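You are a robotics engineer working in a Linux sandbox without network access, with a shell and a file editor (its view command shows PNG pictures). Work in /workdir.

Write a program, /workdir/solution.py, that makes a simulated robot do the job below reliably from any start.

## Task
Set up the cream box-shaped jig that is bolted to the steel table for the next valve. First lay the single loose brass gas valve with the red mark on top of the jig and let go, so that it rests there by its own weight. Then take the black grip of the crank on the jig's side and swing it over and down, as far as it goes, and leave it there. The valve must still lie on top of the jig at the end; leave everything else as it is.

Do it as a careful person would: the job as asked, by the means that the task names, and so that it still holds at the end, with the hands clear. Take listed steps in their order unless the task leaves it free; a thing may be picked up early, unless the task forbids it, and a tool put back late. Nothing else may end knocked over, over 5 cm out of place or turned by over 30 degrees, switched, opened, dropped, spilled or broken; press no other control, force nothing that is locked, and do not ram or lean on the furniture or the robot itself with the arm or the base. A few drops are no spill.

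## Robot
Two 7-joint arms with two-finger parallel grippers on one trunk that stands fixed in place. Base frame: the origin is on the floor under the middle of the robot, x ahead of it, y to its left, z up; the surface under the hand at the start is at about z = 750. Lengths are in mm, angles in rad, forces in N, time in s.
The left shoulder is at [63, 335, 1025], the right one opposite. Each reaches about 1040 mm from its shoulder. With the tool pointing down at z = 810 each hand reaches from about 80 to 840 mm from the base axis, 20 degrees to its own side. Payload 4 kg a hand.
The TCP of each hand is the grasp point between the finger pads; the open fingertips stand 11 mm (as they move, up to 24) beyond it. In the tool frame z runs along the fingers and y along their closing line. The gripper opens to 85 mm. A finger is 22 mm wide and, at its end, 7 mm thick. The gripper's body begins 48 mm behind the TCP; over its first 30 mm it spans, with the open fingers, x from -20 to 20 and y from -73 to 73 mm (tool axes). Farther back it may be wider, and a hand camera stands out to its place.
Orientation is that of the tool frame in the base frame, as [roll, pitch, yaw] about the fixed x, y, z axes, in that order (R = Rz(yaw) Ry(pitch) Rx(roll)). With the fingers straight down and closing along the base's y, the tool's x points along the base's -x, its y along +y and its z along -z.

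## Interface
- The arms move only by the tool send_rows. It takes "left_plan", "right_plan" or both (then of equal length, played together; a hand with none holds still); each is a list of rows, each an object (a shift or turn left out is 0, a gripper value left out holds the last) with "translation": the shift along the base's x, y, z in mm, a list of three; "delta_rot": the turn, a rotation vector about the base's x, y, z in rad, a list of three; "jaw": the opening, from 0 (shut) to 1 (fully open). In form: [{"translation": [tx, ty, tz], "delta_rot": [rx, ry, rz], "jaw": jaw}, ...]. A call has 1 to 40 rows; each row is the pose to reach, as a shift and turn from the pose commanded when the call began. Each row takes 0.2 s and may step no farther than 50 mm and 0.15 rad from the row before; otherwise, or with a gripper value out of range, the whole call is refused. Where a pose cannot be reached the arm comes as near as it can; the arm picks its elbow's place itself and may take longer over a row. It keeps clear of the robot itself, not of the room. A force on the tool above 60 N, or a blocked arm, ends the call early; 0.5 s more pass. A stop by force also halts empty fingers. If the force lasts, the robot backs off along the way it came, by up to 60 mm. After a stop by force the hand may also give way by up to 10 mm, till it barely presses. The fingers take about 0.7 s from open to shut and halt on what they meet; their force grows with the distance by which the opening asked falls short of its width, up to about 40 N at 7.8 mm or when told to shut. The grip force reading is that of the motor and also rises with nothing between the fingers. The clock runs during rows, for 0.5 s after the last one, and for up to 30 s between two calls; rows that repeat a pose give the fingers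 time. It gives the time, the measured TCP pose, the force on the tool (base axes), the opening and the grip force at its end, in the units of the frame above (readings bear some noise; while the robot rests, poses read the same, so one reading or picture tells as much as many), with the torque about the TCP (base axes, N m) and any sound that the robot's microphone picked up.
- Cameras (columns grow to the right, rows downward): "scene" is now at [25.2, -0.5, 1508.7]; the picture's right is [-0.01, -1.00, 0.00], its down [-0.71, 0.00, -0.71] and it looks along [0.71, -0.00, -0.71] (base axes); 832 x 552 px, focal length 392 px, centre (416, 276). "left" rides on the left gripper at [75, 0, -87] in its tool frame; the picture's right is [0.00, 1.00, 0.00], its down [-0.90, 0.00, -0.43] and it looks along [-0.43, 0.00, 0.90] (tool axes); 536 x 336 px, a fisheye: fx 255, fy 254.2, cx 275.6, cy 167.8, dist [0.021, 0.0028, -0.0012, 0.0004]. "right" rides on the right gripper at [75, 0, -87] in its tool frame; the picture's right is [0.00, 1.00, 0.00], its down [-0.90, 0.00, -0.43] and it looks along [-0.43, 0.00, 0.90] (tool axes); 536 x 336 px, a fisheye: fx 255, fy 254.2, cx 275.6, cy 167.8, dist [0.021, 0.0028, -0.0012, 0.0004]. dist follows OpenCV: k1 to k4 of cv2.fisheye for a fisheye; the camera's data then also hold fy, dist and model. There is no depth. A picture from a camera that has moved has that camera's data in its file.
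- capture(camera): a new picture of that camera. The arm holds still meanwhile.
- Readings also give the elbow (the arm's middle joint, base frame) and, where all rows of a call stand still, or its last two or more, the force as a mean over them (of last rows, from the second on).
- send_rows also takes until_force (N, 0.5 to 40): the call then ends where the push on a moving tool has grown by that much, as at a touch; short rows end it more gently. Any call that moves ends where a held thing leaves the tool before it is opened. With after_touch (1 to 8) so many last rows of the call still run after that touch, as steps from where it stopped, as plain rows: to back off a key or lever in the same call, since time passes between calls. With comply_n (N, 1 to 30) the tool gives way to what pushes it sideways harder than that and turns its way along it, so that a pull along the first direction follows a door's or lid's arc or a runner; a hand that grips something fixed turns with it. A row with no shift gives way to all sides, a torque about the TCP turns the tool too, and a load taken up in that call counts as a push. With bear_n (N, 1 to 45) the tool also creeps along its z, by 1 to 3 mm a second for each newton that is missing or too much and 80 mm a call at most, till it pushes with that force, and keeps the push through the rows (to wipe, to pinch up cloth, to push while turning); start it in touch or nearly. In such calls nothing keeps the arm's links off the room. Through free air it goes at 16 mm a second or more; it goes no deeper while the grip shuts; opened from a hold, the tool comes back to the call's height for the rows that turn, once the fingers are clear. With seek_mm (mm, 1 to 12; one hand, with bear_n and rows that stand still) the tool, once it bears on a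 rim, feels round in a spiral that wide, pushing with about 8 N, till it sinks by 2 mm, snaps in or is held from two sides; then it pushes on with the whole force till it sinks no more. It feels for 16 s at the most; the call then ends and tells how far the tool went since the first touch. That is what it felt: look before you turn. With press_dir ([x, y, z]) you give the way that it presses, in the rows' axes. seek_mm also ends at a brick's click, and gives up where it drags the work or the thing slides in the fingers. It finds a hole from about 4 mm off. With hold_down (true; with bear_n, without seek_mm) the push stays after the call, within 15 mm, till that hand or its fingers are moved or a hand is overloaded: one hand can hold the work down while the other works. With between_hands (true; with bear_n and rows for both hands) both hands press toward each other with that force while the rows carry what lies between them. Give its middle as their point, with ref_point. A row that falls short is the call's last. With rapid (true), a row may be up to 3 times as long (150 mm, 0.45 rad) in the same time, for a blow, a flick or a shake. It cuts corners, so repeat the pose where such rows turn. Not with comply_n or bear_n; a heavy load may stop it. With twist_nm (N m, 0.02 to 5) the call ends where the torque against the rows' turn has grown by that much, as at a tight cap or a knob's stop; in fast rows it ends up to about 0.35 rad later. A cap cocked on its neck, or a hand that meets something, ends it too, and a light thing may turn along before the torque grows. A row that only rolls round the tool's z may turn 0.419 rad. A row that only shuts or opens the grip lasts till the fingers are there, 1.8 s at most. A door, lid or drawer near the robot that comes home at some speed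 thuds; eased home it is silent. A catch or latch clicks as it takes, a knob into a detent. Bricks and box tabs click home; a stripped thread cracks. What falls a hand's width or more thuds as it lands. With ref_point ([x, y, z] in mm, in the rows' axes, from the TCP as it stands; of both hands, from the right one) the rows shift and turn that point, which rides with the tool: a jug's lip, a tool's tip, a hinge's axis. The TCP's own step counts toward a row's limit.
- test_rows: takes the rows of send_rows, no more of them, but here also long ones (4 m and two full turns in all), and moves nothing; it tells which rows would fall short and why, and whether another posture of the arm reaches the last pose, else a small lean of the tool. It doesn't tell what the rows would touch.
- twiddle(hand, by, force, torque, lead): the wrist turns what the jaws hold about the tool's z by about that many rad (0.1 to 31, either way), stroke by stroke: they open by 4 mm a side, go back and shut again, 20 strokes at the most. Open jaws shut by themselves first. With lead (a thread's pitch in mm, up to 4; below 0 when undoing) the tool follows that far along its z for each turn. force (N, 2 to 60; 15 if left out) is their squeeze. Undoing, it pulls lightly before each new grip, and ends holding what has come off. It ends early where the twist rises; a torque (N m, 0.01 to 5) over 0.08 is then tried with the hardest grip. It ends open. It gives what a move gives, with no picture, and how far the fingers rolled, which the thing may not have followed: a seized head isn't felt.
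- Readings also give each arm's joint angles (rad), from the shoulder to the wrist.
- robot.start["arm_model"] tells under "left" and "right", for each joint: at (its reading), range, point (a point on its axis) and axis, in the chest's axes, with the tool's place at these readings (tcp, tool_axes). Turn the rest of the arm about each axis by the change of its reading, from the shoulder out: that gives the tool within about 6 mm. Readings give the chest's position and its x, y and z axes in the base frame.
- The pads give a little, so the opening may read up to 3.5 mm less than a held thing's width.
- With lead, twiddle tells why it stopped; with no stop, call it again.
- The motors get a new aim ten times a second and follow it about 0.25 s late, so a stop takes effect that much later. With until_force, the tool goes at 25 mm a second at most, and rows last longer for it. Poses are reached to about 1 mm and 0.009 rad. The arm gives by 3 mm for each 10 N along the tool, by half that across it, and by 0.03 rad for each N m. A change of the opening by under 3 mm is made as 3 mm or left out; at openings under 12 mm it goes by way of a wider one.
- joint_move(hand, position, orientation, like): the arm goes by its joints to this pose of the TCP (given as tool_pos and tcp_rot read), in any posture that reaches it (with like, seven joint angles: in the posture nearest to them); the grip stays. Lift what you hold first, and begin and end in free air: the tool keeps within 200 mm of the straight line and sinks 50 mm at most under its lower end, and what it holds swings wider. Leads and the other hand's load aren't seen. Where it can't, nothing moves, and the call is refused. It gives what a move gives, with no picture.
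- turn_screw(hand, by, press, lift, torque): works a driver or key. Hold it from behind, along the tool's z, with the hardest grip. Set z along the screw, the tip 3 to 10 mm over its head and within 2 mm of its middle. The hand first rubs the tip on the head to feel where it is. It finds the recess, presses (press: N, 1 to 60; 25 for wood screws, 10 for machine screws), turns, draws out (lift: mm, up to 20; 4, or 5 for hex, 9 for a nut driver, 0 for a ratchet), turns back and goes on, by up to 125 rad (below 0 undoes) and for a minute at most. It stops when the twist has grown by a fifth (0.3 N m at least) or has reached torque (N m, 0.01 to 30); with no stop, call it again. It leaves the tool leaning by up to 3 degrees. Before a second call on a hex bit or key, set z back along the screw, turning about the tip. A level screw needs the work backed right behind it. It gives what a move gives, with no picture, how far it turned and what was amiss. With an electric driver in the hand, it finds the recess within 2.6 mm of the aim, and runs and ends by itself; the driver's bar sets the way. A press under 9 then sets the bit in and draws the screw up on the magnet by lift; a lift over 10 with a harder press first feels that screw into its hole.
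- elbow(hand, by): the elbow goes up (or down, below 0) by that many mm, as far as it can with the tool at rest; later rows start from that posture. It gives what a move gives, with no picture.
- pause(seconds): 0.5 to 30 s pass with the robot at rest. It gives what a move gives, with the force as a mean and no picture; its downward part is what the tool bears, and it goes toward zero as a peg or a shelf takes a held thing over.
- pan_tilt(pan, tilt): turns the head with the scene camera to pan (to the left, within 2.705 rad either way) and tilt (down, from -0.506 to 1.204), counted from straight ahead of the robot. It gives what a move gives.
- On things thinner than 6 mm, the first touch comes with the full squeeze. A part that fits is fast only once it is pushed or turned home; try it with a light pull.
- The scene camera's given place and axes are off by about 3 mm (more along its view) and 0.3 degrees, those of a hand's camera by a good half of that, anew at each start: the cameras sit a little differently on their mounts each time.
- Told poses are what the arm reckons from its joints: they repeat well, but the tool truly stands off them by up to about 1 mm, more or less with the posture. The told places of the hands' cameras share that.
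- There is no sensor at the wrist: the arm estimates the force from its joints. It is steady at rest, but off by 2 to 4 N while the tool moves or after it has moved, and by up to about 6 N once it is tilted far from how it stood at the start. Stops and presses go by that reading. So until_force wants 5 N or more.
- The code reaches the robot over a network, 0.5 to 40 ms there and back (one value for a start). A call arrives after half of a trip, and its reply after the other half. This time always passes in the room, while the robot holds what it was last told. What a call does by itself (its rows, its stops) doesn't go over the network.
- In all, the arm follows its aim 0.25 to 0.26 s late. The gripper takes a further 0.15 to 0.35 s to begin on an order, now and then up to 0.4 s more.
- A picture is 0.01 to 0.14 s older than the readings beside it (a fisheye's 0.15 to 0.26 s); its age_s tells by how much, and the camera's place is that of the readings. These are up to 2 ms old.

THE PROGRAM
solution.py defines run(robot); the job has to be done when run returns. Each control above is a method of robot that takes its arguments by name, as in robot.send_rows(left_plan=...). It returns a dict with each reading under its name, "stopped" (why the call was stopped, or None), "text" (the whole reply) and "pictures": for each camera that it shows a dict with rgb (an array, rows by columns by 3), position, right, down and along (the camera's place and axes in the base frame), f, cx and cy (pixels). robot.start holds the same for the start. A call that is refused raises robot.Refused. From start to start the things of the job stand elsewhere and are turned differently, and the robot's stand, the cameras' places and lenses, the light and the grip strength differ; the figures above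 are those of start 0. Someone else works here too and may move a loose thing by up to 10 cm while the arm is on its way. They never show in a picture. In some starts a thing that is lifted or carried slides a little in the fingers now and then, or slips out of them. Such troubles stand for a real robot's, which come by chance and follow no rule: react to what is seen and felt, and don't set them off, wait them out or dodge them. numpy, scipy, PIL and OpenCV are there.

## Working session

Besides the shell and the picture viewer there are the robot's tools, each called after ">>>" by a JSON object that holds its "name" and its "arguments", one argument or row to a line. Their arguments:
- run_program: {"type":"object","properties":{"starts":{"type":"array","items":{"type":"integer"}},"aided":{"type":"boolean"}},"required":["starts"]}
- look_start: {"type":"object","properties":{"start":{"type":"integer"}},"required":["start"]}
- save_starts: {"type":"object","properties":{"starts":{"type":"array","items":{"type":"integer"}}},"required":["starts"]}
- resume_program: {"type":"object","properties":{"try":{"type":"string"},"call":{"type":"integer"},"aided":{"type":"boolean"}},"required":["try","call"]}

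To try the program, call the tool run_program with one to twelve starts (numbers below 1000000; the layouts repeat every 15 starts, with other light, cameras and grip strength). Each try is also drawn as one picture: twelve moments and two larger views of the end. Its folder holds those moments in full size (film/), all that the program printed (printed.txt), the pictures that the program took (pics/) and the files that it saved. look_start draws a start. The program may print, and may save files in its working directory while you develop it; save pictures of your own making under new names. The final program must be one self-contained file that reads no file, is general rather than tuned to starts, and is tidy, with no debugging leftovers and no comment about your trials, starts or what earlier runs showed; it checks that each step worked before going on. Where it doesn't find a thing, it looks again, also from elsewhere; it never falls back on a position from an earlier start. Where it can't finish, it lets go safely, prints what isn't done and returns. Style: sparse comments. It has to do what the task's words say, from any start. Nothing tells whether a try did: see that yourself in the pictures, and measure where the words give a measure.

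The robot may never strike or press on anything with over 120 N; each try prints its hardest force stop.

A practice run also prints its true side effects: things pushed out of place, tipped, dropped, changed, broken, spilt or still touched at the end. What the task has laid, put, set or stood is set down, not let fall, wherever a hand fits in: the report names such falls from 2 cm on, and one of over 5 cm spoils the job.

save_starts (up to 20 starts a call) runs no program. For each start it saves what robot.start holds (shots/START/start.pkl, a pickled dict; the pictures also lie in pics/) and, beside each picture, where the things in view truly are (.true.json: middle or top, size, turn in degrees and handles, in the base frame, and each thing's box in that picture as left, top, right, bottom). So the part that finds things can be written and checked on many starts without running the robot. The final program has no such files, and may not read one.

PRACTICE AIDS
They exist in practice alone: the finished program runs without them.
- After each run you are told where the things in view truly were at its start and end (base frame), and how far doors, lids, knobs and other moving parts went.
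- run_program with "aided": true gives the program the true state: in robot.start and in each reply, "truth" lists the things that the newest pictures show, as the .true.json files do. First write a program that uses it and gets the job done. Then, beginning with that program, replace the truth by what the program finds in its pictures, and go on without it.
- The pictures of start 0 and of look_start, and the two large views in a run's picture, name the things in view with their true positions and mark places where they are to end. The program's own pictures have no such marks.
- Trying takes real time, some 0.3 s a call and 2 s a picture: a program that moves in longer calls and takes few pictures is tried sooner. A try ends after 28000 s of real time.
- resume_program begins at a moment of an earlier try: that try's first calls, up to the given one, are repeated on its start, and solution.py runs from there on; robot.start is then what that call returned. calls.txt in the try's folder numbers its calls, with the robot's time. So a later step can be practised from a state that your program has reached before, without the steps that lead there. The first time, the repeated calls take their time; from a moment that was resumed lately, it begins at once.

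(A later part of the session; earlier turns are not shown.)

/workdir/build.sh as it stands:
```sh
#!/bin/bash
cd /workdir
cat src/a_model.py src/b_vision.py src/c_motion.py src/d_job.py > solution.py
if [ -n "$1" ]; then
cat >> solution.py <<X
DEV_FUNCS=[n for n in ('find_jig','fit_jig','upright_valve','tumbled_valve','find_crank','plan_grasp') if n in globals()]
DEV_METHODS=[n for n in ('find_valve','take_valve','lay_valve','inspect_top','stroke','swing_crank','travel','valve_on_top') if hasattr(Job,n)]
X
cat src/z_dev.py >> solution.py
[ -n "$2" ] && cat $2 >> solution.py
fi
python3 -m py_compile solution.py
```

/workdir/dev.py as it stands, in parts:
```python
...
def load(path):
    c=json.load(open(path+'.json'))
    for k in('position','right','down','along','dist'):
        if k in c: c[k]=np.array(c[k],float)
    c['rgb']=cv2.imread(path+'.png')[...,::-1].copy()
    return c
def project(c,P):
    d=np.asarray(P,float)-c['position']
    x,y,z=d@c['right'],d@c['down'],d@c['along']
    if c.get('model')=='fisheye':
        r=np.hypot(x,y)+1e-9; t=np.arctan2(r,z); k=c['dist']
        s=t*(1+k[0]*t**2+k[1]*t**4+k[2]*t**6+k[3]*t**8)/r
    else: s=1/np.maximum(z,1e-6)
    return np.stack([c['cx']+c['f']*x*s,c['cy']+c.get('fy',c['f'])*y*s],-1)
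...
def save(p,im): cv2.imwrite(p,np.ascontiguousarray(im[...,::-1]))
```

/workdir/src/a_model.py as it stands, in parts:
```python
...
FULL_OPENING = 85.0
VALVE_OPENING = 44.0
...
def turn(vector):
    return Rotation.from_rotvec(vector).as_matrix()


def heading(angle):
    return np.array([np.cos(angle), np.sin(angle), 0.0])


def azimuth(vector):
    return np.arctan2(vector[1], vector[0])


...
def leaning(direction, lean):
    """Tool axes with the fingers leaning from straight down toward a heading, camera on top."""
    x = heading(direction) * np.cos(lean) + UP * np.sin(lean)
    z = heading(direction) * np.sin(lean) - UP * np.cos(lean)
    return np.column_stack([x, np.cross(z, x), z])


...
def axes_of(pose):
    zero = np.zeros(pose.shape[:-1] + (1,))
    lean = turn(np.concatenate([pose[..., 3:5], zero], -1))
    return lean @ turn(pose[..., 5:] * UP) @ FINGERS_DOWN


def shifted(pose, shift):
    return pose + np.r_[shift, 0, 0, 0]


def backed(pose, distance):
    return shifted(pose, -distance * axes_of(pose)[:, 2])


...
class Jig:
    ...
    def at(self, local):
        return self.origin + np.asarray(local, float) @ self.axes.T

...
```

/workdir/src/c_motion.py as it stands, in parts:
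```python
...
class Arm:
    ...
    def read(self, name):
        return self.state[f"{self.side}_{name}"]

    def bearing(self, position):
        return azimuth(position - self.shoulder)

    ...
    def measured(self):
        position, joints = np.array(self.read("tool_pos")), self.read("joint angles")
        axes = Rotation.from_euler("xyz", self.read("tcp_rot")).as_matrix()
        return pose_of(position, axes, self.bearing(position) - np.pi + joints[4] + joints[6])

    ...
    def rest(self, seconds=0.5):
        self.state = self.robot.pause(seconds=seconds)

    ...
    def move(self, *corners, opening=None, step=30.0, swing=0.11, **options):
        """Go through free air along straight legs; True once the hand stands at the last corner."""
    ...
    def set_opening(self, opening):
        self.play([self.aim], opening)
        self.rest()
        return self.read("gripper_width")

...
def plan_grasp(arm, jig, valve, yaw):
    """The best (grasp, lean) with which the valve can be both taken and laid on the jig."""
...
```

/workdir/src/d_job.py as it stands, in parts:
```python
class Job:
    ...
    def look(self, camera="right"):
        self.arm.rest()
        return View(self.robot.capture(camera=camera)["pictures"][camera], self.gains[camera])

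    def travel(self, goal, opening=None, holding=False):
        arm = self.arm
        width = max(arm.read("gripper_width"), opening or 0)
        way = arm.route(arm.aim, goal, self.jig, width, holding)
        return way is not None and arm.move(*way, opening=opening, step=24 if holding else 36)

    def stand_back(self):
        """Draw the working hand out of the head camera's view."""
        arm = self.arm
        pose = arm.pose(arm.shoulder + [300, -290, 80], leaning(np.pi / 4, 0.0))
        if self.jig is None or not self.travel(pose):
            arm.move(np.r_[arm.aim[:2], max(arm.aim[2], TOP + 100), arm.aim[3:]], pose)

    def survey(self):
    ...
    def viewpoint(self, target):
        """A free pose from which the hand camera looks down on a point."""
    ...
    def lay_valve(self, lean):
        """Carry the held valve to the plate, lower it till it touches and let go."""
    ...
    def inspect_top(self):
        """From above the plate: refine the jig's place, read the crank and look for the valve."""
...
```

```bash
cd /workdir && cat dev.py kin.py test_plan.py t_scene.py tab.py; ls; ls runs
```

```text
import json,cv2,numpy as np,pickle
def load(path):
    c=json.load(open(path+'.json'))
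    for k in('position','right','down','along','dist'):
        if k in c: c[k]=np.array(c[k],float)
    c['rgb']=cv2.imread(path+'.png')[...,::-1].copy()
    return c
def project(c,P):
    d=np.asarray(P,float)-c['position']
    x,y,z=d@c['right'],d@c['down'],d@c['along']
    if c.get('model')=='fisheye':
        r=np.hypot(x,y)+1e-9; t=np.arctan2(r,z); k=c['dist']
        s=t*(1+k[0]*t**2+k[1]*t**4+k[2]*t**6+k[3]*t**8)/r
    else: s=1/np.maximum(z,1e-6)
    return np.stack([c['cx']+c['f']*x*s,c['cy']+c.get('fy',c['f'])*y*s],-1)
def ortho(c,O,a,b,na,nb,res):
    i,j=np.meshgrid(np.arange(-na,na+1e-9,res),np.arange(-nb,nb+1e-9,res))
    uv=project(c,np.asarray(O,float)+i[...,None]*a+j[...,None]*b).astype(np.float32)
    return cv2.remap(c['rgb'],uv[...,0],uv[...,1],cv2.INTER_CUBIC)
def grid(im,na,nb,res,step):
    im=im.copy();o=im.copy()
    for k in range(-int(na//step),int(na//step)+1):
        x=int(round((k*step+na)/res));cv2.line(o,(x,0),(x,im.shape[0]),(0,0,255) if k else (0,255,0),1)
    for k in range(-int(nb//step),int(nb//step)+1):
        y=int(round((k*step+nb)/res));cv2.line(o,(0,y),(im.shape[1],y),(0,0,255) if k else (0,255,0),1)
    return cv2.addWeighted(im,.65,o,.35,0)
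def save(p,im): cv2.imwrite(p,np.ascontiguousarray(im[...,::-1]))
import numpy as np,pickle
from scipy.spatial.transform import Rotation as Rot
from scipy.optimize import least_squares
M=pickle.load(open('shots/0/start.pkl','rb'))['arm_model']['right']
CH=np.array([0,0,1025.])
def fk(q):
    R=np.eye(3);t=np.zeros(3);pts=[]
    for qi,a0,p,ax in zip(q,M['at'],M['point'],M['axis']):
        pts.append(R@p+t+CH)
        r=Rot.from_rotvec(np.array(ax)/np.linalg.norm(ax)*(qi-a0)).as_matrix()
        t=t+R@(p-r@p);R=R@r
    return R@M['tcp']+t+CH,R@np.array(M['tool_axes']).T,pts
def ik(p,R,q0,q3):
    def f(q):
        a,b,_=fk(q);return np.r_[a-p,200*Rot.from_matrix(b@R.T).as_rotvec(),100*(q[2]-q3)]
    s=least_squares(f,q0);return s.x,s.cost
import pickle,time
exec(open('src/a_model.py').read()+open('src/c_motion.py').read())
class R: start=pickle.load(open('shots/0/start.pkl','rb'))
arm=Arm(R,'right')
import json
np.set_printoptions(precision=1,suppress=True,linewidth=160)
def truejig(c): 
    o=np.array(c,float)+turn(UP*np.radians(20))@[-8.6,-2.1,0]; return Jig(o[0],o[1],np.radians(20))
def show(jig,V,yaw):
    t=time.time();g=plan_grasp(arm,jig,V,yaw)
    if g is None: return 'NONE'
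    G,lean=g; A=axes_of(G); L,rank=laying_pose(arm,jig,lean)
    up=backed(G,60); w=arm.route(up,shifted(L,55*UP),jig,22,True)
    return f'lean {np.degrees(lean):.0f} roll {np.degrees(np.arcsin(A[2,1])):.0f} rank {rank} z {G[2]:.0f} room {arm.clearance(np.array([G,up]),jig,44):.0f} stretch {arm.stretch(G):.0f} way {None if w is None else (len(w),round(arm.clearance(between([up,*w]),jig,22,True)))} t {time.time()-t:.2f}'
for s in range(15):
    T={t['name']:t for c in('left','right','scene') for t in json.load(open(f'shots/{s}/pics/000_{c}.true.json'))['things']}
    v=T['red-dot gas valve'];print(s,show(truejig(T['bolted assembly jig']['centre']),np.array(v['centre']),np.radians(v['yaw'])))
for V,J in (((783,15),(656,270)),((752,-125),(706,120)),((810,-128),(706,120)),((860,-160),(706,120))):
    print(V)
    for yaw in range(0,180,20): print('  ',yaw,show(truejig([*J,0]),np.array([*V,763.]),np.radians(yaw)))
import pickle,json,time,glob
exec(open('src/a_model.py').read()+open('src/b_vision.py').read())
np.set_printoptions(precision=1,suppress=True,linewidth=160)
for s in range(20):
    T={t['name']:t for c in('left','right','scene') for t in json.load(open(f'shots/{s}/pics/000_{c}.true.json'))['things']}
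    p=pickle.load(open(f'shots/{s}/start.pkl','rb'))['pictures']['scene']; g=white_balance(p); v=View(p,g)
    t=time.time(); j=find_jig(v); t=time.time()-t
    V=T['red-dot gas valve']; m=np.array(V['centre'])-7.5*heading(np.radians(V['yaw']))
    ms=red_marks(v,[640,-100,776],(400,560),1.5)
    print(s,g*100,None if j is None else (j.local(np.array(T['bolted assembly jig']['centre']))[:2],round(np.degrees(j.yaw),1)),round(t,2),[(round(float(a),2),(b-m)[:2],int(len(c)*2.25)) for a,b,c in ms])
import json,pickle,sys,glob,numpy as np
for s in sorted(int(x.split('/')[1]) for x in glob.glob('shots/*')):
    T={}
    for c in('left','right','scene'):
        for t in json.load(open(f'shots/{s}/pics/000_{c}.true.json'))['things']: T[t['name']]=t
    d=pickle.load(open(f'shots/{s}/start.pkl','rb'))
    v=T.get('red-dot gas valve',{});j=T['bolted assembly jig'];c=T.get('assembly jig crank',{});a=T.get('air screwdriver',{})
    print(s,'V',v.get('centre'),v.get('yaw'),v.get('size'),'J',j['centre'],j['size'],j['yaw'],'C',c.get('handles'),c.get('axis'),c.get('pivot'),c.get('now'),'S',a.get('centre'),a.get('yaw'))
    print('    ',d['left_tool_pos'],d['right_tool_pos'],d['pictures']['scene']['position'],d['head pan, tilt'],d['chest position'],[ (k,T[k]['centre']) for k in T if k not in('red-dot gas valve','bolted assembly jig','assembly jig crank','air screwdriver')])
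__pycache__
build.sh
calib.py
dev.py
kin.py
pics
runs
shots
solution.py
src
start0
t_scene.py
tab.py
test_plan.py
002_start0
003_start0
004_start0
005_start0
006_start2
007_start0
007_start1
007_start10
007_start11
007_start12
007_start3
007_start4
007_start5
007_start6
007_start7
007_start8
007_start9
```

```bash
cd /workdir && ls runs/007_start5 runs/007_start5/pics | head -70; cut -c1-230 runs/007_start5/log.txt
```

```text
runs/007_start5:
calls.txt
cap005.pkl
cap008.pkl
cap011.pkl
cap015.pkl
cap022.pkl
cap025.pkl
cap028.pkl
cap032.pkl
cap039.pkl
cap042.pkl
cap045.pkl
cap048.pkl
film
film.png
log.txt
pics
printed.txt
solution.py

runs/007_start5/pics:
000_left.json
000_left.png
000_right.json
000_right.png
000_scene.json
000_scene.png
006_scene.json
006_scene.png
009_right.json
009_right.png
013_right.json
013_right.png
018_right.json
018_right.png
026_scene.json
026_scene.png
029_right.json
029_right.png
033_right.json
033_right.png
038_right.json
038_right.png
046_scene.json
046_scene.png
049_scene.json
049_scene.png
052_scene.json
052_scene.png
055_scene.json
055_scene.png
1 2.5 send_ 9 [198.9, 199.7, 1219.3] F [0.7, -1.6, -0.5] w 85.1 0.0 q [-0.1, -0.3, -0.5, 1.5, -0.2, 1.9, 2.8]  V[495.0, -225.0, 763.0] -83.0 t0 C-0.0
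2 7.8 send_ 23 [360.0, -625.9, 1104.5] F [-1.3, 1.4, -1.0] w 85.1 0.1 q [-0.7, 0.3, 0.1, 1.4, -0.0, 1.5, 1.6]  V[495.0, -225.0, 763.0] -83.0 t0 C-0.0
5 capture scene  V[495.0, -225.0, 763.0] -83.0 t0 C-0.0
  > fit_jig Jig(701.7,162.5,19.73,c0.0)
  > find_jig Jig(701.7,162.5,19.73,c0.0)
6 13.7 send_ 14 [475.0, -223.0, 893.1] F [-1.1, -1.5, -1.0] w 85.1 0.0 q [0.2, 0.3, -0.0, 2.3, -0.1, 0.1, 0.1]  V[495.0, -225.0, 763.0] -83.0 t0 C-0.0
  > travel True
8 capture right  V[495.0, -225.0, 763.0] -83.0 t0 C-0.0
  > upright_valve ([ 494.72 -227.    763.  ], -1.452)
  > find_valve ([ 494.72 -227.    763.  ], -1.452)
  > plan_grasp ([ 495.71 -235.33  777.53    0.52    0.06   -1.45], 0.524)
9 19.3 send_ 20 [499.4, -265.2, 829.7] F [-1.2, -0.2, -1.1] w 44.5 0.0 q [-0.7, 0.9, -0.9, 1.7, 0.3, 0.8, 1.5]  V[495.0, -225.0, 763.0] -83.0 t0 C-0.0
  > travel True
11 capture right  V[495.0, -225.0, 763.0] -83.0 t0 C-0.0
  > upright_valve ([ 491.9  -228.03  763.  ], -1.462)
  > plan_grasp ([ 492.81 -236.37  777.53    0.52    0.06   -1.46], 0.524)
12 21.6 send_ 3 [495.0, -253.2, 807.1] F [-2.4, -1.5, -0.5] w 44.5 0.0 q [-0.7, 1.0, -0.9, 1.8, 0.3, 0.7, 1.5]  V[495.0, -225.0, 763.0] -83.0 t0 C-0.0
13 23.7 send_ 8 [492.7, -236.0, 777.4] F [-1.6, -2.3, -0.9] w 44.5 0.1 q [-0.7, 1.0, -0.9, 1.8, 0.3, 0.6, 1.5]  V[495.0, -225.0, 763.0] -83.0 t0 C-0.0
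15 capture right  V[495.0, -225.0, 763.0] -83.0 t0 C-0.0
  > upright_valve ([ 492.65 -228.74  763.  ], -1.440)
16 26.0 send_ 1 [492.9, -236.2, 777.9] F [-1.8, -2.4, -0.9] w 24.0 30.9 q [-0.7, 1.0, -0.9, 1.8, 0.3, 0.6, 1.5]  V[492.0, -225.0, 763.0] -84.0 t0 C-0.0
18 29.1 send_ 8 [496.0, -266.4, 829.6] F [-1.8, -0.3, -1.3] w 24.0 31.2 q [-0.8, 0.9, -0.9, 1.8, 0.3, 0.8, 1.5]  V[495.0, -255.0, 815.0] -84.0 t0 C-0.0
  > take_valve 0.524
19 31.1 send_ 25 [503.4, -243.5, 915.2] F [-1.0, -1.3, -2.8] w 0.0 23.0 q [-0.7, 0.6, -0.9, 1.9, 0.1, 0.7, 1.2]  V[504.0, -232.0, 765.0] -99.0 t0 C-0.0 heard: thud stopped in row 8 (right hand): the held thing left the tool; the c
  > travel False
  > lay_valve False
20 34.2 send_ 13 [359.3, -625.2, 1105.3] F [-0.9, 1.4, -2.4] w 0.0 23.3 q [-1.3, 0.3, -0.7, 1.4, 0.2, 1.5, 1.4]  V[504.0, -232.0, 763.0] -99.0 t0 C-0.0
  > travel True
22 capture scene  V[504.0, -232.0, 763.0] -99.0 t0 C-0.0
23 38.8 send_ 13 [485.3, -229.2, 892.9] F [-0.6, -1.3, -0.4] w 85.1 0.1 q [0.1, 0.3, -0.1, 2.3, 0.4, 0.1, -0.3]  V[504.0, -232.0, 763.0] -99.0 t0 C-0.0
  > travel True
25 capture right  V[504.0, -232.0, 763.0] -99.0 t0 C-0.0
  > upright_valve ([ 502.43 -234.06  763.  ], -1.730)
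  > find_valve ([ 502.43 -234.06  763.  ], -1.730)
  > plan_grasp ([ 501.1  -242.34  777.53    0.52   -0.08   -1.73], 0.524)
26 43.6 send_ 16 [495.8, -271.9, 829.7] F [-1.6, -1.3, -0.5] w 44.2 0.1 q [-0.9, 1.0, -1.2, 1.9, 0.6, 0.7, 1.0]  V[504.0, -232.0, 763.0] -99.0 t0 C-0.0
  > travel True
28 capture right  V[504.0, -232.0, 763.0] -99.0 t0 C-0.0
  > upright_valve ([ 500.17 -234.32  763.  ], -1.727)
  > plan_grasp ([ 498.86 -242.6   777.53    0.52   -0.08   -1.73], 0.524)
29 45.8 send_ 3 [495.4, -259.0, 807.7] F [-2.1, -1.6, 0.9] w 44.2 0.0 q [-0.9, 1.0, -1.1, 1.9, 0.7, 0.6, 1.0]  V[504.0, -232.0, 763.0] -99.0 t0 C-0.0
30 48.0 send_ 8 [498.3, -241.9, 777.5] F [-2.3, -2.6, -2.5] w 44.2 0.0 q [-0.8, 1.1, -1.0, 1.9, 0.7, 0.5, 0.9]  V[504.0, -232.0, 763.0] -99.0 t0 C-0.0
32 capture right  V[504.0, -232.0, 763.0] -99.0 t0 C-0.0
  > upright_valve ([ 500.88 -235.22  763.  ], -1.711)
33 50.3 send_ 1 [498.5, -242.3, 777.9] F [-2.4, -2.8, -2.6] w 24.0 30.8 q [-0.8, 1.1, -1.0, 1.9, 0.7, 0.5, 0.9]  V[500.0, -231.0, 763.0] -99.0 t0 C-0.0
35 53.4 send_ 8 [494.2, -272.3, 830.1] F [-1.6, -0.2, -2.3] w 24.0 31.4 q [-0.9, 1.0, -1.2, 1.9, 0.6, 0.7, 1.0]  V[496.0, -261.0, 815.0] -99.0 t0 C-0.0
  > take_valve 0.524
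36 55.0 send_ 25 [501.4, -247.1, 896.4] F [-2.5, 0.1, -2.6] w 0.0 25.0 q [-0.9, 0.8, -1.2, 2.0, 0.5, 0.6, 0.7]  V[552.0, -248.0, 763.0] -129.0 t90 C-0.0 stopped in row 6 (right hand): the held thing left the tool; the commanded po
  > travel False
  > lay_valve False
37 58.2 send_ 13 [359.7, -625.4, 1105.1] F [-1.9, 0.3, -1.8] w 0.0 24.8 q [-1.5, 0.5, -1.3, 1.3, 0.5, 1.6, 1.1]  V[551.0, -249.0, 762.0] -129.0 t90 C-0.0
  > travel True
39 capture scene  V[551.0, -249.0, 762.0] -129.0 t90 C-0.0
  > find_valve None
40 60.1 send_ 1 [359.9, -625.1, 1104.9] F [-2.0, 0.2, -1.8] w 0.0 24.9 q [-1.5, 0.5, -1.3, 1.3, 0.5, 1.6, 1.1]  V[551.0, -249.0, 762.0] -129.0 t90 C-0.0
  > travel True
42 capture scene  V[551.0, -249.0, 762.0] -129.0 t90 C-0.0
  > find_valve None
43 61.9 send_ 1 [359.9, -625.1, 1104.9] F [-2.0, 0.1, -1.8] w 0.0 25.0 q [-1.5, 0.5, -1.3, 1.3, 0.5, 1.6, 1.1]  V[551.0, -249.0, 762.0] -129.0 t90 C-0.0
  > travel True
45 capture scene  V[551.0, -249.0, 762.0] -129.0 t90 C-0.0
  > find_valve None
46 63.7 send_ 1 [359.9, -625.1, 1104.9] F [-1.9, 0.2, -1.8] w 0.0 25.0 q [-1.5, 0.5, -1.3, 1.3, 0.5, 1.6, 1.1]  V[551.0, -249.0, 762.0] -129.0 t90 C-0.0
  > travel True
48 capture scene  V[551.0, -249.0, 762.0] -129.0 t90 C-0.0
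Not done: the valve was not brought onto the jig
```

```bash
cd /workdir && cut -c1-260 runs/007_start12/log.txt; python3 -c "
import pickle,numpy as np
np.set_printoptions(precision=3,suppress=True)
M=pickle.load(open('shots/0/start.pkl','rb'))['arm_model']['right']
for k,v in M.items(): print(k,np.array(v))"
```

```text
1 2.1 send_ 7 [200.8, 200.1, 1219.7] F [0.4, -0.5, -1.4] w 85.1 0.0 q [0.4, -0.3, -0.2, 1.5, -0.1, 1.9, 2.5]  V[489.0, -197.0, 763.0] 157.0 t0 C-0.0
2 7.2 send_ 23 [362.7, -624.7, 1104.8] F [1.0, 2.0, 1.3] w 85.1 0.1 q [-0.2, 0.3, 0.7, 1.4, -0.2, 1.5, 1.8]  V[489.0, -197.0, 763.0] 157.0 t0 C-0.0
5 capture scene  V[489.0, -197.0, 763.0] 157.0 t0 C-0.0
  > fit_jig Jig(650.3,269.7,19.71,c0.0)
  > find_jig Jig(650.3,269.7,19.71,c0.0)
6 13.1 send_ 14 [470.6, -197.0, 892.8] F [-0.7, -0.3, 1.3] w 85.1 0.0 q [0.4, 0.3, 0.2, 2.3, -0.6, 0.1, 0.7]  V[489.0, -197.0, 763.0] 157.0 t0 C-0.0
  > travel True
8 capture right  V[489.0, -197.0, 763.0] 157.0 t0 C-0.0
  > upright_valve ([ 482.18 -196.22  763.  ], 2.723)
  > find_valve ([ 482.18 -196.22  763.  ], 2.723)
  > plan_grasp ([ 474.52 -192.82  777.53   -0.21   -0.48   -3.56], 0.524)
9 17.1 send_ 11 [447.1, -180.2, 829.7] F [1.2, 0.1, 1.2] w 44.5 0.1 q [1.4, 0.8, 1.1, 2.3, -1.0, 0.2, -0.1]  V[440.0, -180.0, 763.0] 161.0 t0 C-0.0
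  > travel True
11 capture right  V[440.0, -180.0, 763.0] 161.0 t0 C-0.0
  > upright_valve ([ 432.83 -178.02  763.  ], 2.789)
  > plan_grasp ([ 424.95 -175.12  777.53   -0.18   -0.49   -3.49], 0.524)
12 19.1 send_ 2 [396.1, -164.9, 829.3] F [2.0, -2.5, -0.3] w 44.5 0.0 q [1.6, 0.7, 1.1, 2.4, -1.0, 0.2, -0.1]  V[440.0, -180.0, 763.0] 161.0 t0 C-0.0
  > travel True
14 capture right  V[440.0, -180.0, 763.0] 161.0 t0 C-0.0
  > upright_valve ([ 433.34 -178.41  763.  ], 2.785)
  > plan_grasp ([ 425.48 -175.48  777.53   -0.18   -0.49   -3.5 ], 0.524)
15 21.4 send_ 3 [409.5, -168.8, 808.2] F [1.2, -1.5, 0.5] w 44.5 0.0 q [1.4, 0.7, 0.8, 2.4, -1.1, 0.0, -0.1]  V[440.0, -180.0, 763.0] 161.0 t0 C-0.0
16 23.5 send_ 8 [425.6, -174.7, 777.2] F [1.4, -1.5, 1.6] w 44.5 0.0 q [1.1, 0.7, 0.5, 2.4, -1.0, -0.2, -0.1]  V[440.0, -180.0, 763.0] 161.0 t0 C-0.0
18 capture right  V[440.0, -180.0, 763.0] 161.0 t0 C-0.0
  > upright_valve ([ 433.16 -178.27  763.  ], 2.788)
19 25.9 send_ 1 [425.6, -174.7, 777.5] F [1.5, -1.4, 1.9] w 24.0 37.8 q [1.1, 0.7, 0.5, 2.4, -1.0, -0.2, -0.1]  V[440.0, -180.0, 763.0] 160.0 t0 C-0.0
21 29.1 send_ 8 [396.7, -165.3, 829.5] F [0.9, -1.2, -1.5] w 24.0 38.1 q [1.6, 0.7, 1.1, 2.4, -1.0, 0.2, -0.1]  V[411.0, -170.0, 815.0] 160.0 t0 C-0.0
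  > take_valve 0.524
22 34.8 send_ 25 [483.3, 2.3, 1037.0] F [-1.1, -1.7, -1.5] w 24.0 38.0 q [3.0, -0.3, 2.2, 1.8, 0.3, 0.7, -0.1]  V[494.0, 14.0, 1016.0] -133.0 t1 C-0.0
23 36.6 send_ 12 [524.8, 81.4, 1037.3] F [-1.1, 0.2, -1.9] w 24.0 37.9 q [3.1, -0.9, 1.6, 1.5, 1.2, 1.1, -0.7]  V[535.0, 93.0, 1017.0] -133.0 t1 C-0.0 right hand out of reach, approached as far as the arm can: row 4 (row 4: joint 1 at its end (1 is at the shou
25 38.5 send_ 8 [524.4, 81.2, 1037.4] F [-1.0, 0.0, -1.8] w 24.0 37.6 q [3.1, -0.9, 1.6, 1.5, 1.2, 1.1, -0.7]  V[535.0, 93.0, 1017.0] -133.0 t1 C-0.0 right hand out of reach, approached as far as the arm can: row 1 (row 1: joint 1 at its end (1 is at the shoul
  > travel False
  > lay_valve False
27 45.2 send_ 21 [362.8, -624.3, 1105.0] F [1.7, -0.6, -2.2] w 24.0 37.8 q [1.5, -0.8, 1.4, 1.4, 0.8, 1.8, 0.8]  V[366.0, -621.0, 1079.0] -135.0 t31 C-0.0
  > travel True
29 capture scene  V[366.0, -621.0, 1079.0] -135.0 t31 C-0.0
  > find_valve None
30 47.1 send_ 1 [362.8, -624.2, 1105.0] F [1.5, -0.6, -2.3] w 24.0 37.6 q [1.5, -0.8, 1.4, 1.4, 0.8, 1.8, 0.8]  V[366.0, -621.0, 1079.0] -135.0 t31 C-0.0
  > travel True
32 capture scene  V[367.0, -621.0, 1079.0] -135.0 t31 C-0.0
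  > find_valve None
33 49.8 send_ 1 [362.9, -624.2, 1104.6] F [1.5, -1.0, -0.9] w 24.0 38.1 q [1.5, -0.8, 1.4, 1.4, 0.8, 1.8, 0.8]  V[366.0, -621.0, 1079.0] -135.0 t31 C-0.0
  > travel True
35 capture scene  V[366.0, -621.0, 1079.0] -135.0 t31 C-0.0
  > find_valve None
36 51.6 send_ 1 [363.0, -624.2, 1104.7] F [1.5, -1.1, -0.9] w 24.0 37.9 q [1.5, -0.8, 1.4, 1.4, 0.8, 1.8, 0.8]  V[366.0, -621.0, 1079.0] -135.0 t31 C-0.0
  > travel True
38 capture scene  V[366.0, -621.0, 1079.0] -135.0 t31 C-0.0
  > find_valve None
39 53.5 send_ 1 [363.0, -624.2, 1104.7] F [1.6, -1.1, -0.9] w 24.0 37.5 q [1.5, -0.8, 1.4, 1.4, 0.8, 1.8, 0.8]  V[366.0, -621.0, 1079.0] -135.0 t31 C-0.0
  > travel True
41 capture scene  V[366.0, -621.0, 1079.0] -135.0 t31 C-0.0
Not done: the valve was not brought onto the jig
at [-0.21   0.264 -0.801  1.399  0.188  1.557  2.565]
range [[-3.054  3.054]
 [-2.199  2.199]
 [-3.054  3.054]
 [ 0.035  2.531]
 [-3.054  3.054]
 [-2.042  2.042]
 [-3.054  3.054]]
point [[  60.  -330.  -128.4]
 [  58.9 -335.3    0. ]
 [ 111.3 -352.9  203.1]
 [ 161.6 -359.1  407.4]
 [ 333.  -240.3  405.7]
 [ 421.7 -182.5  404.3]
 [ 421.5 -182.2  236.8]]
axis [[ 0.     0.     1.   ]
 [ 0.208  0.978  0.   ]
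 [-0.255  0.054 -0.965]
 [-0.533  0.825  0.187]
 [-0.839 -0.545  0.014]
 [-0.545  0.839  0.001]
 [ 0.001 -0.001  1.   ]]
slides [False False False False False False False]
tcp [ 421.5 -182.2   94.8]
tool_axes [[-1.     0.001  0.001]
 [ 0.001  1.     0.001]
 [-0.001  0.001 -1.   ]]
```

```bash
cd /workdir && cat > /tmp/v.py <<'E'
import pickle,cv2,numpy as np,sys
sys.path.insert(0,'/workdir')
from dev import *
ims=[]
for f in ['007_start5/cap008','007_start5/cap011','007_start5/cap015','007_start9/cap008','007_start3/cap011','007_start7/cap011']:
    try: d=pickle.load(open(f'runs/{f}.pkl','rb'))
    except Exception as e: print(e); continue
    p=d['pic'];v=d['truth']['red-dot gas valve']
    uv=project(p,v['centre']); dist=np.linalg.norm(np.array(v['centre'])-p['position'])
    h=int(60*255/dist)
    c=cv2.getRectSubPix(p['rgb'],(2*h,2*h),tuple(map(float,uv)))
    ims.append(cv2.resize(c,(420,420),interpolation=cv2.INTER_CUBIC))
save('/tmp/v.png',np.vstack([np.hstack(ims[:3]),np.hstack(ims[3:6])]))
print(v)
E
python3 /tmp/v.py
```

```text
{'name': 'red-dot gas valve', 'centre': [491.0, -230.0, 763.0], 'size': [78.0, 24.0, 26.0], 'yaw': -70.0, 'tilt': 0, 'foot_top_z': [750.0, 776.0]}
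```

View /tmp/v.png

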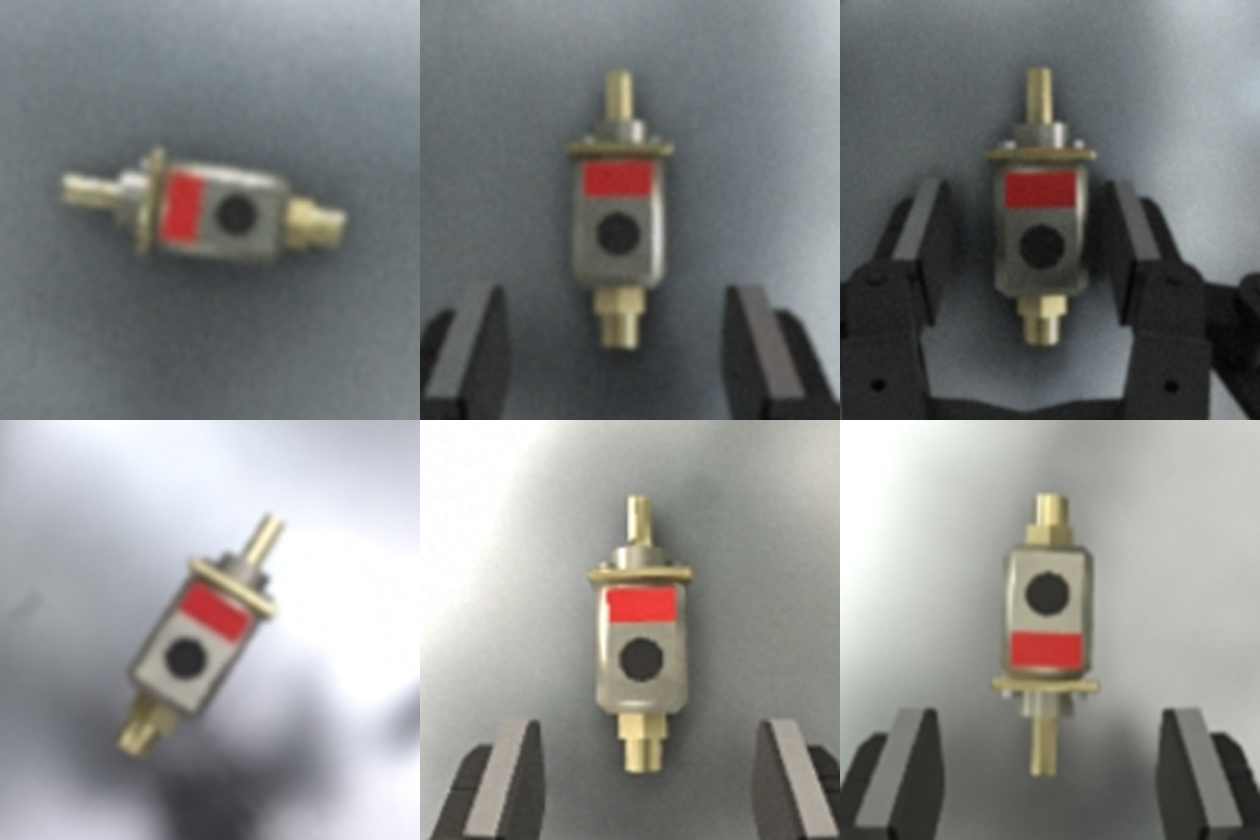

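View /workdir/runs/007_start5/pics/046_scene.png

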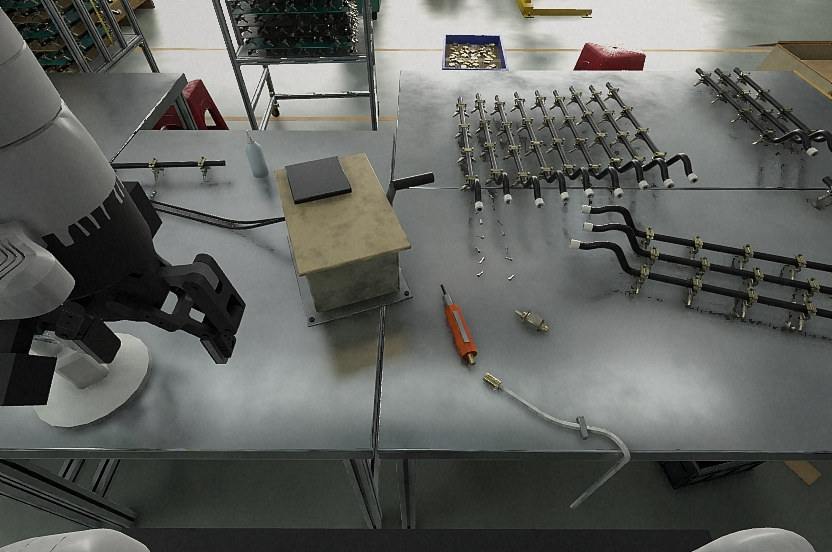

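```bash
cd /workdir && cat > /tmp/collect.py <<'E'

def _truth(job):
    r=job.robot.capture(camera='scene')
    v={t['name']:t for t in r['truth']}['red-dot gas valve']
    return v
def _collect(self):
    arm=self.arm
    rng=np.random.default_rng(int(arm.read('tool_pos')[0]*10))
    self.survey()
    def reset():
        p=arm.aim
        self.robot.joint_move(hand='right',position=p[:3].tolist(),orientation=Rotation.from_matrix(axes_of(p)).as_euler('xyz').tolist(),like=[-1.7,0.7,-1.3,1.4,0.6,1.5,1.0])
        arm.rest(); arm.aim=arm.measured()
    reset()
    for k in range(4):
        v=_truth(self)
        c=np.array(v['centre'],float); c[2]=763; yaw=np.radians(v['yaw'])
        pose=self.viewpoint(c+np.r_[rng.normal(0,25,2),0])
        self.travel(pose,FULL_OPENING); self.look()
        grasp,lean=plan_grasp(arm,self.jig,c,yaw)
        self.travel(shifted(backed(grasp,60),np.r_[rng.normal(0,6,2),0]),VALVE_OPENING); self.look()
        arm.move(backed(grasp,35),step=12); arm.move(grasp,step=5,until_force=12); self.look()
        arm.set_opening(0); arm.move(backed(grasp,60),step=10)
        if k==3:
            self.lay_valve(lean); self.inspect_top(); self.stand_back(); self.look('scene'); break
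        spot=self.jig.at([-310,-330,0]); spot[2]=830
        d=arm.bearing(spot)+rng.uniform(-.9,.3)
        sg=1 if np.cos(azimuth(axes_of(grasp)[:,0])-yaw)>0 else -1
        p=arm.pose(spot,turn(heading(d)*sg*1.0)@leaning(d,lean))
        self.travel(shifted(arm.pose(spot,leaning(d,lean)),[0,0,30]),holding=True)
        arm.move(p); arm.set_opening(70); arm.rest(1); arm.move(backed(p,60)); arm.move(shifted(arm.pose(spot,leaning(d,lean)),[0,0,80]))
        self.stand_back()
Job.run=_collect
E
./build.sh dev /tmp/collect.py
```

```text
(no output)
```

>>> {"name": "run_program", "arguments": {
  "starts": [5,12,3],
  "aided": true
}}

```text
start 5: the program ran to its end; ended at 183 s after 121 calls; force stops 0; side effects: red valve on the floor; red valve was dropped, not set down; picture: runs/008_start5/film.png
truly, at the start (base frame, mm): red-dot gas valve middle [495.0, -225.0, 763.0], turned -83.0 degrees; bolted assembly jig middle [706.0, 170.0, 858.0], turned 0.0 degrees; assembly jig crank middle [765.0, 52.0, 912.0], turned to -0.0 degrees (shut 0.0, open 100.0); air screwdriver middle [544.0, -86.0, 766.0], turned 15.0 degrees; table fan blades middle [460.0, 570.0, 1089.0], turned to -0.0 degrees (shut 0.0, open 360.0); table fan middle [460.0, 583.0, 1015.0], turned 0.0 degrees
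truly, at the end (base frame, mm): red-dot gas valve middle [74.0, -395.0, 12.0], turned -179.0 degrees; bolted assembly jig middle [706.0, 170.0, 858.0], turned 0.0 degrees; assembly jig crank middle [765.0, 52.0, 912.0], turned to -0.0 degrees (shut 0.0, open 100.0); five-valve manifold middle [614.0, -669.0, 806.0], turned 72.0 degrees
truly, parts that move: assembly jig crank turns from 0 (shut) to 100 (open) degrees: -0 at the start, -0 to -0 on the way, -0 at the end; table fan blades turns from 0 (shut) to 360 (open) degrees: -0 at the start, -0 to -0 on the way, -0 at the end
  > travel False
  > travel False
  > travel False
  > travel False
  > travel False
  > lay_valve False
  > upright_valve None
  > inspect_top False
  > travel False

start 12: the program ran to its end; ended at 164 s after 103 calls; force stops 0; side effects: none; picture: runs/008_start12/film.png
truly, at the start (base frame, mm): red-dot gas valve middle [489.0, -197.0, 763.0], turned 157.0 degrees; bolted assembly jig middle [656.0, 270.0, 858.0], turned 0.0 degrees; assembly jig crank middle [715.0, 152.0, 912.0], turned to -0.0 degrees (shut 0.0, open 100.0); table fan blades middle [410.0, 670.0, 1089.0], turned to -0.0 degrees (shut 0.0, open 360.0); table fan middle [410.0, 683.0, 1015.0], turned 0.0 degrees; air screwdriver middle [494.0, 14.0, 766.0], turned 15.0 degrees
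truly, at the end (base frame, mm): red-dot gas valve middle [608.0, 234.0, 967.0], turned 46.0 degrees; bolted assembly jig middle [656.0, 270.0, 858.0], turned 0.0 degrees; assembly jig crank middle [715.0, 152.0, 912.0], turned to -0.0 degrees (shut 0.0, open 100.0); five-valve manifold middle [564.0, -569.0, 806.0], turned 72.0 degrees; five-valve manifold middle [625.0, -615.0, 806.0], turned 73.0 degrees
truly, parts that move: assembly jig crank turns from 0 (shut) to 100 (open) degrees: -0 at the start, -0 to -0 on the way, -0 at the end; table fan blades turns from 0 (shut) to 360 (open) degrees: -0 at the start, -0 to -0 on the way, -0 at the end
  > upright_valve None
  > inspect_top False

start 3: the program ran to its end; ended at 170 s after 103 calls; force stops 0; side effects: none; picture: runs/008_start3/film.png
truly, at the start (base frame, mm): red-dot gas valve middle [508.0, -318.0, 763.0], turned 122.0 degrees; bolted assembly jig middle [706.0, 120.0, 858.0], turned 0.0 degrees; assembly jig crank middle [765.0, 2.0, 912.0], turned to -0.0 degrees (shut 0.0, open 100.0); table fan blades middle [460.0, 520.0, 1089.0], turned to -0.0 degrees (shut 0.0, open 360.0); table fan middle [460.0, 533.0, 1015.0], turned 0.0 degrees
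truly, at the end (base frame, mm): red-dot gas valve middle [664.0, 103.0, 967.0], turned 37.0 degrees; bolted assembly jig middle [706.0, 120.0, 858.0], turned 0.0 degrees; assembly jig crank middle [765.0, 2.0, 912.0], turned to -0.0 degrees (shut 0.0, open 100.0); five-valve manifold middle [614.0, -719.0, 806.0], turned 72.0 degrees; table fan blades middle [460.0, 520.0, 1089.0], turned to -0.0 degrees (shut 0.0, open 360.0)
truly, parts that move: assembly jig crank turns from 0 (shut) to 100 (open) degrees: -0 at the start, -0 to -0 on the way, -0 at the end; table fan blades turns from 0 (shut) to 360 (open) degrees: -0 at the start, -0 to -0 on the way, -0 at the end
  > upright_valve None
  > inspect_top False
```

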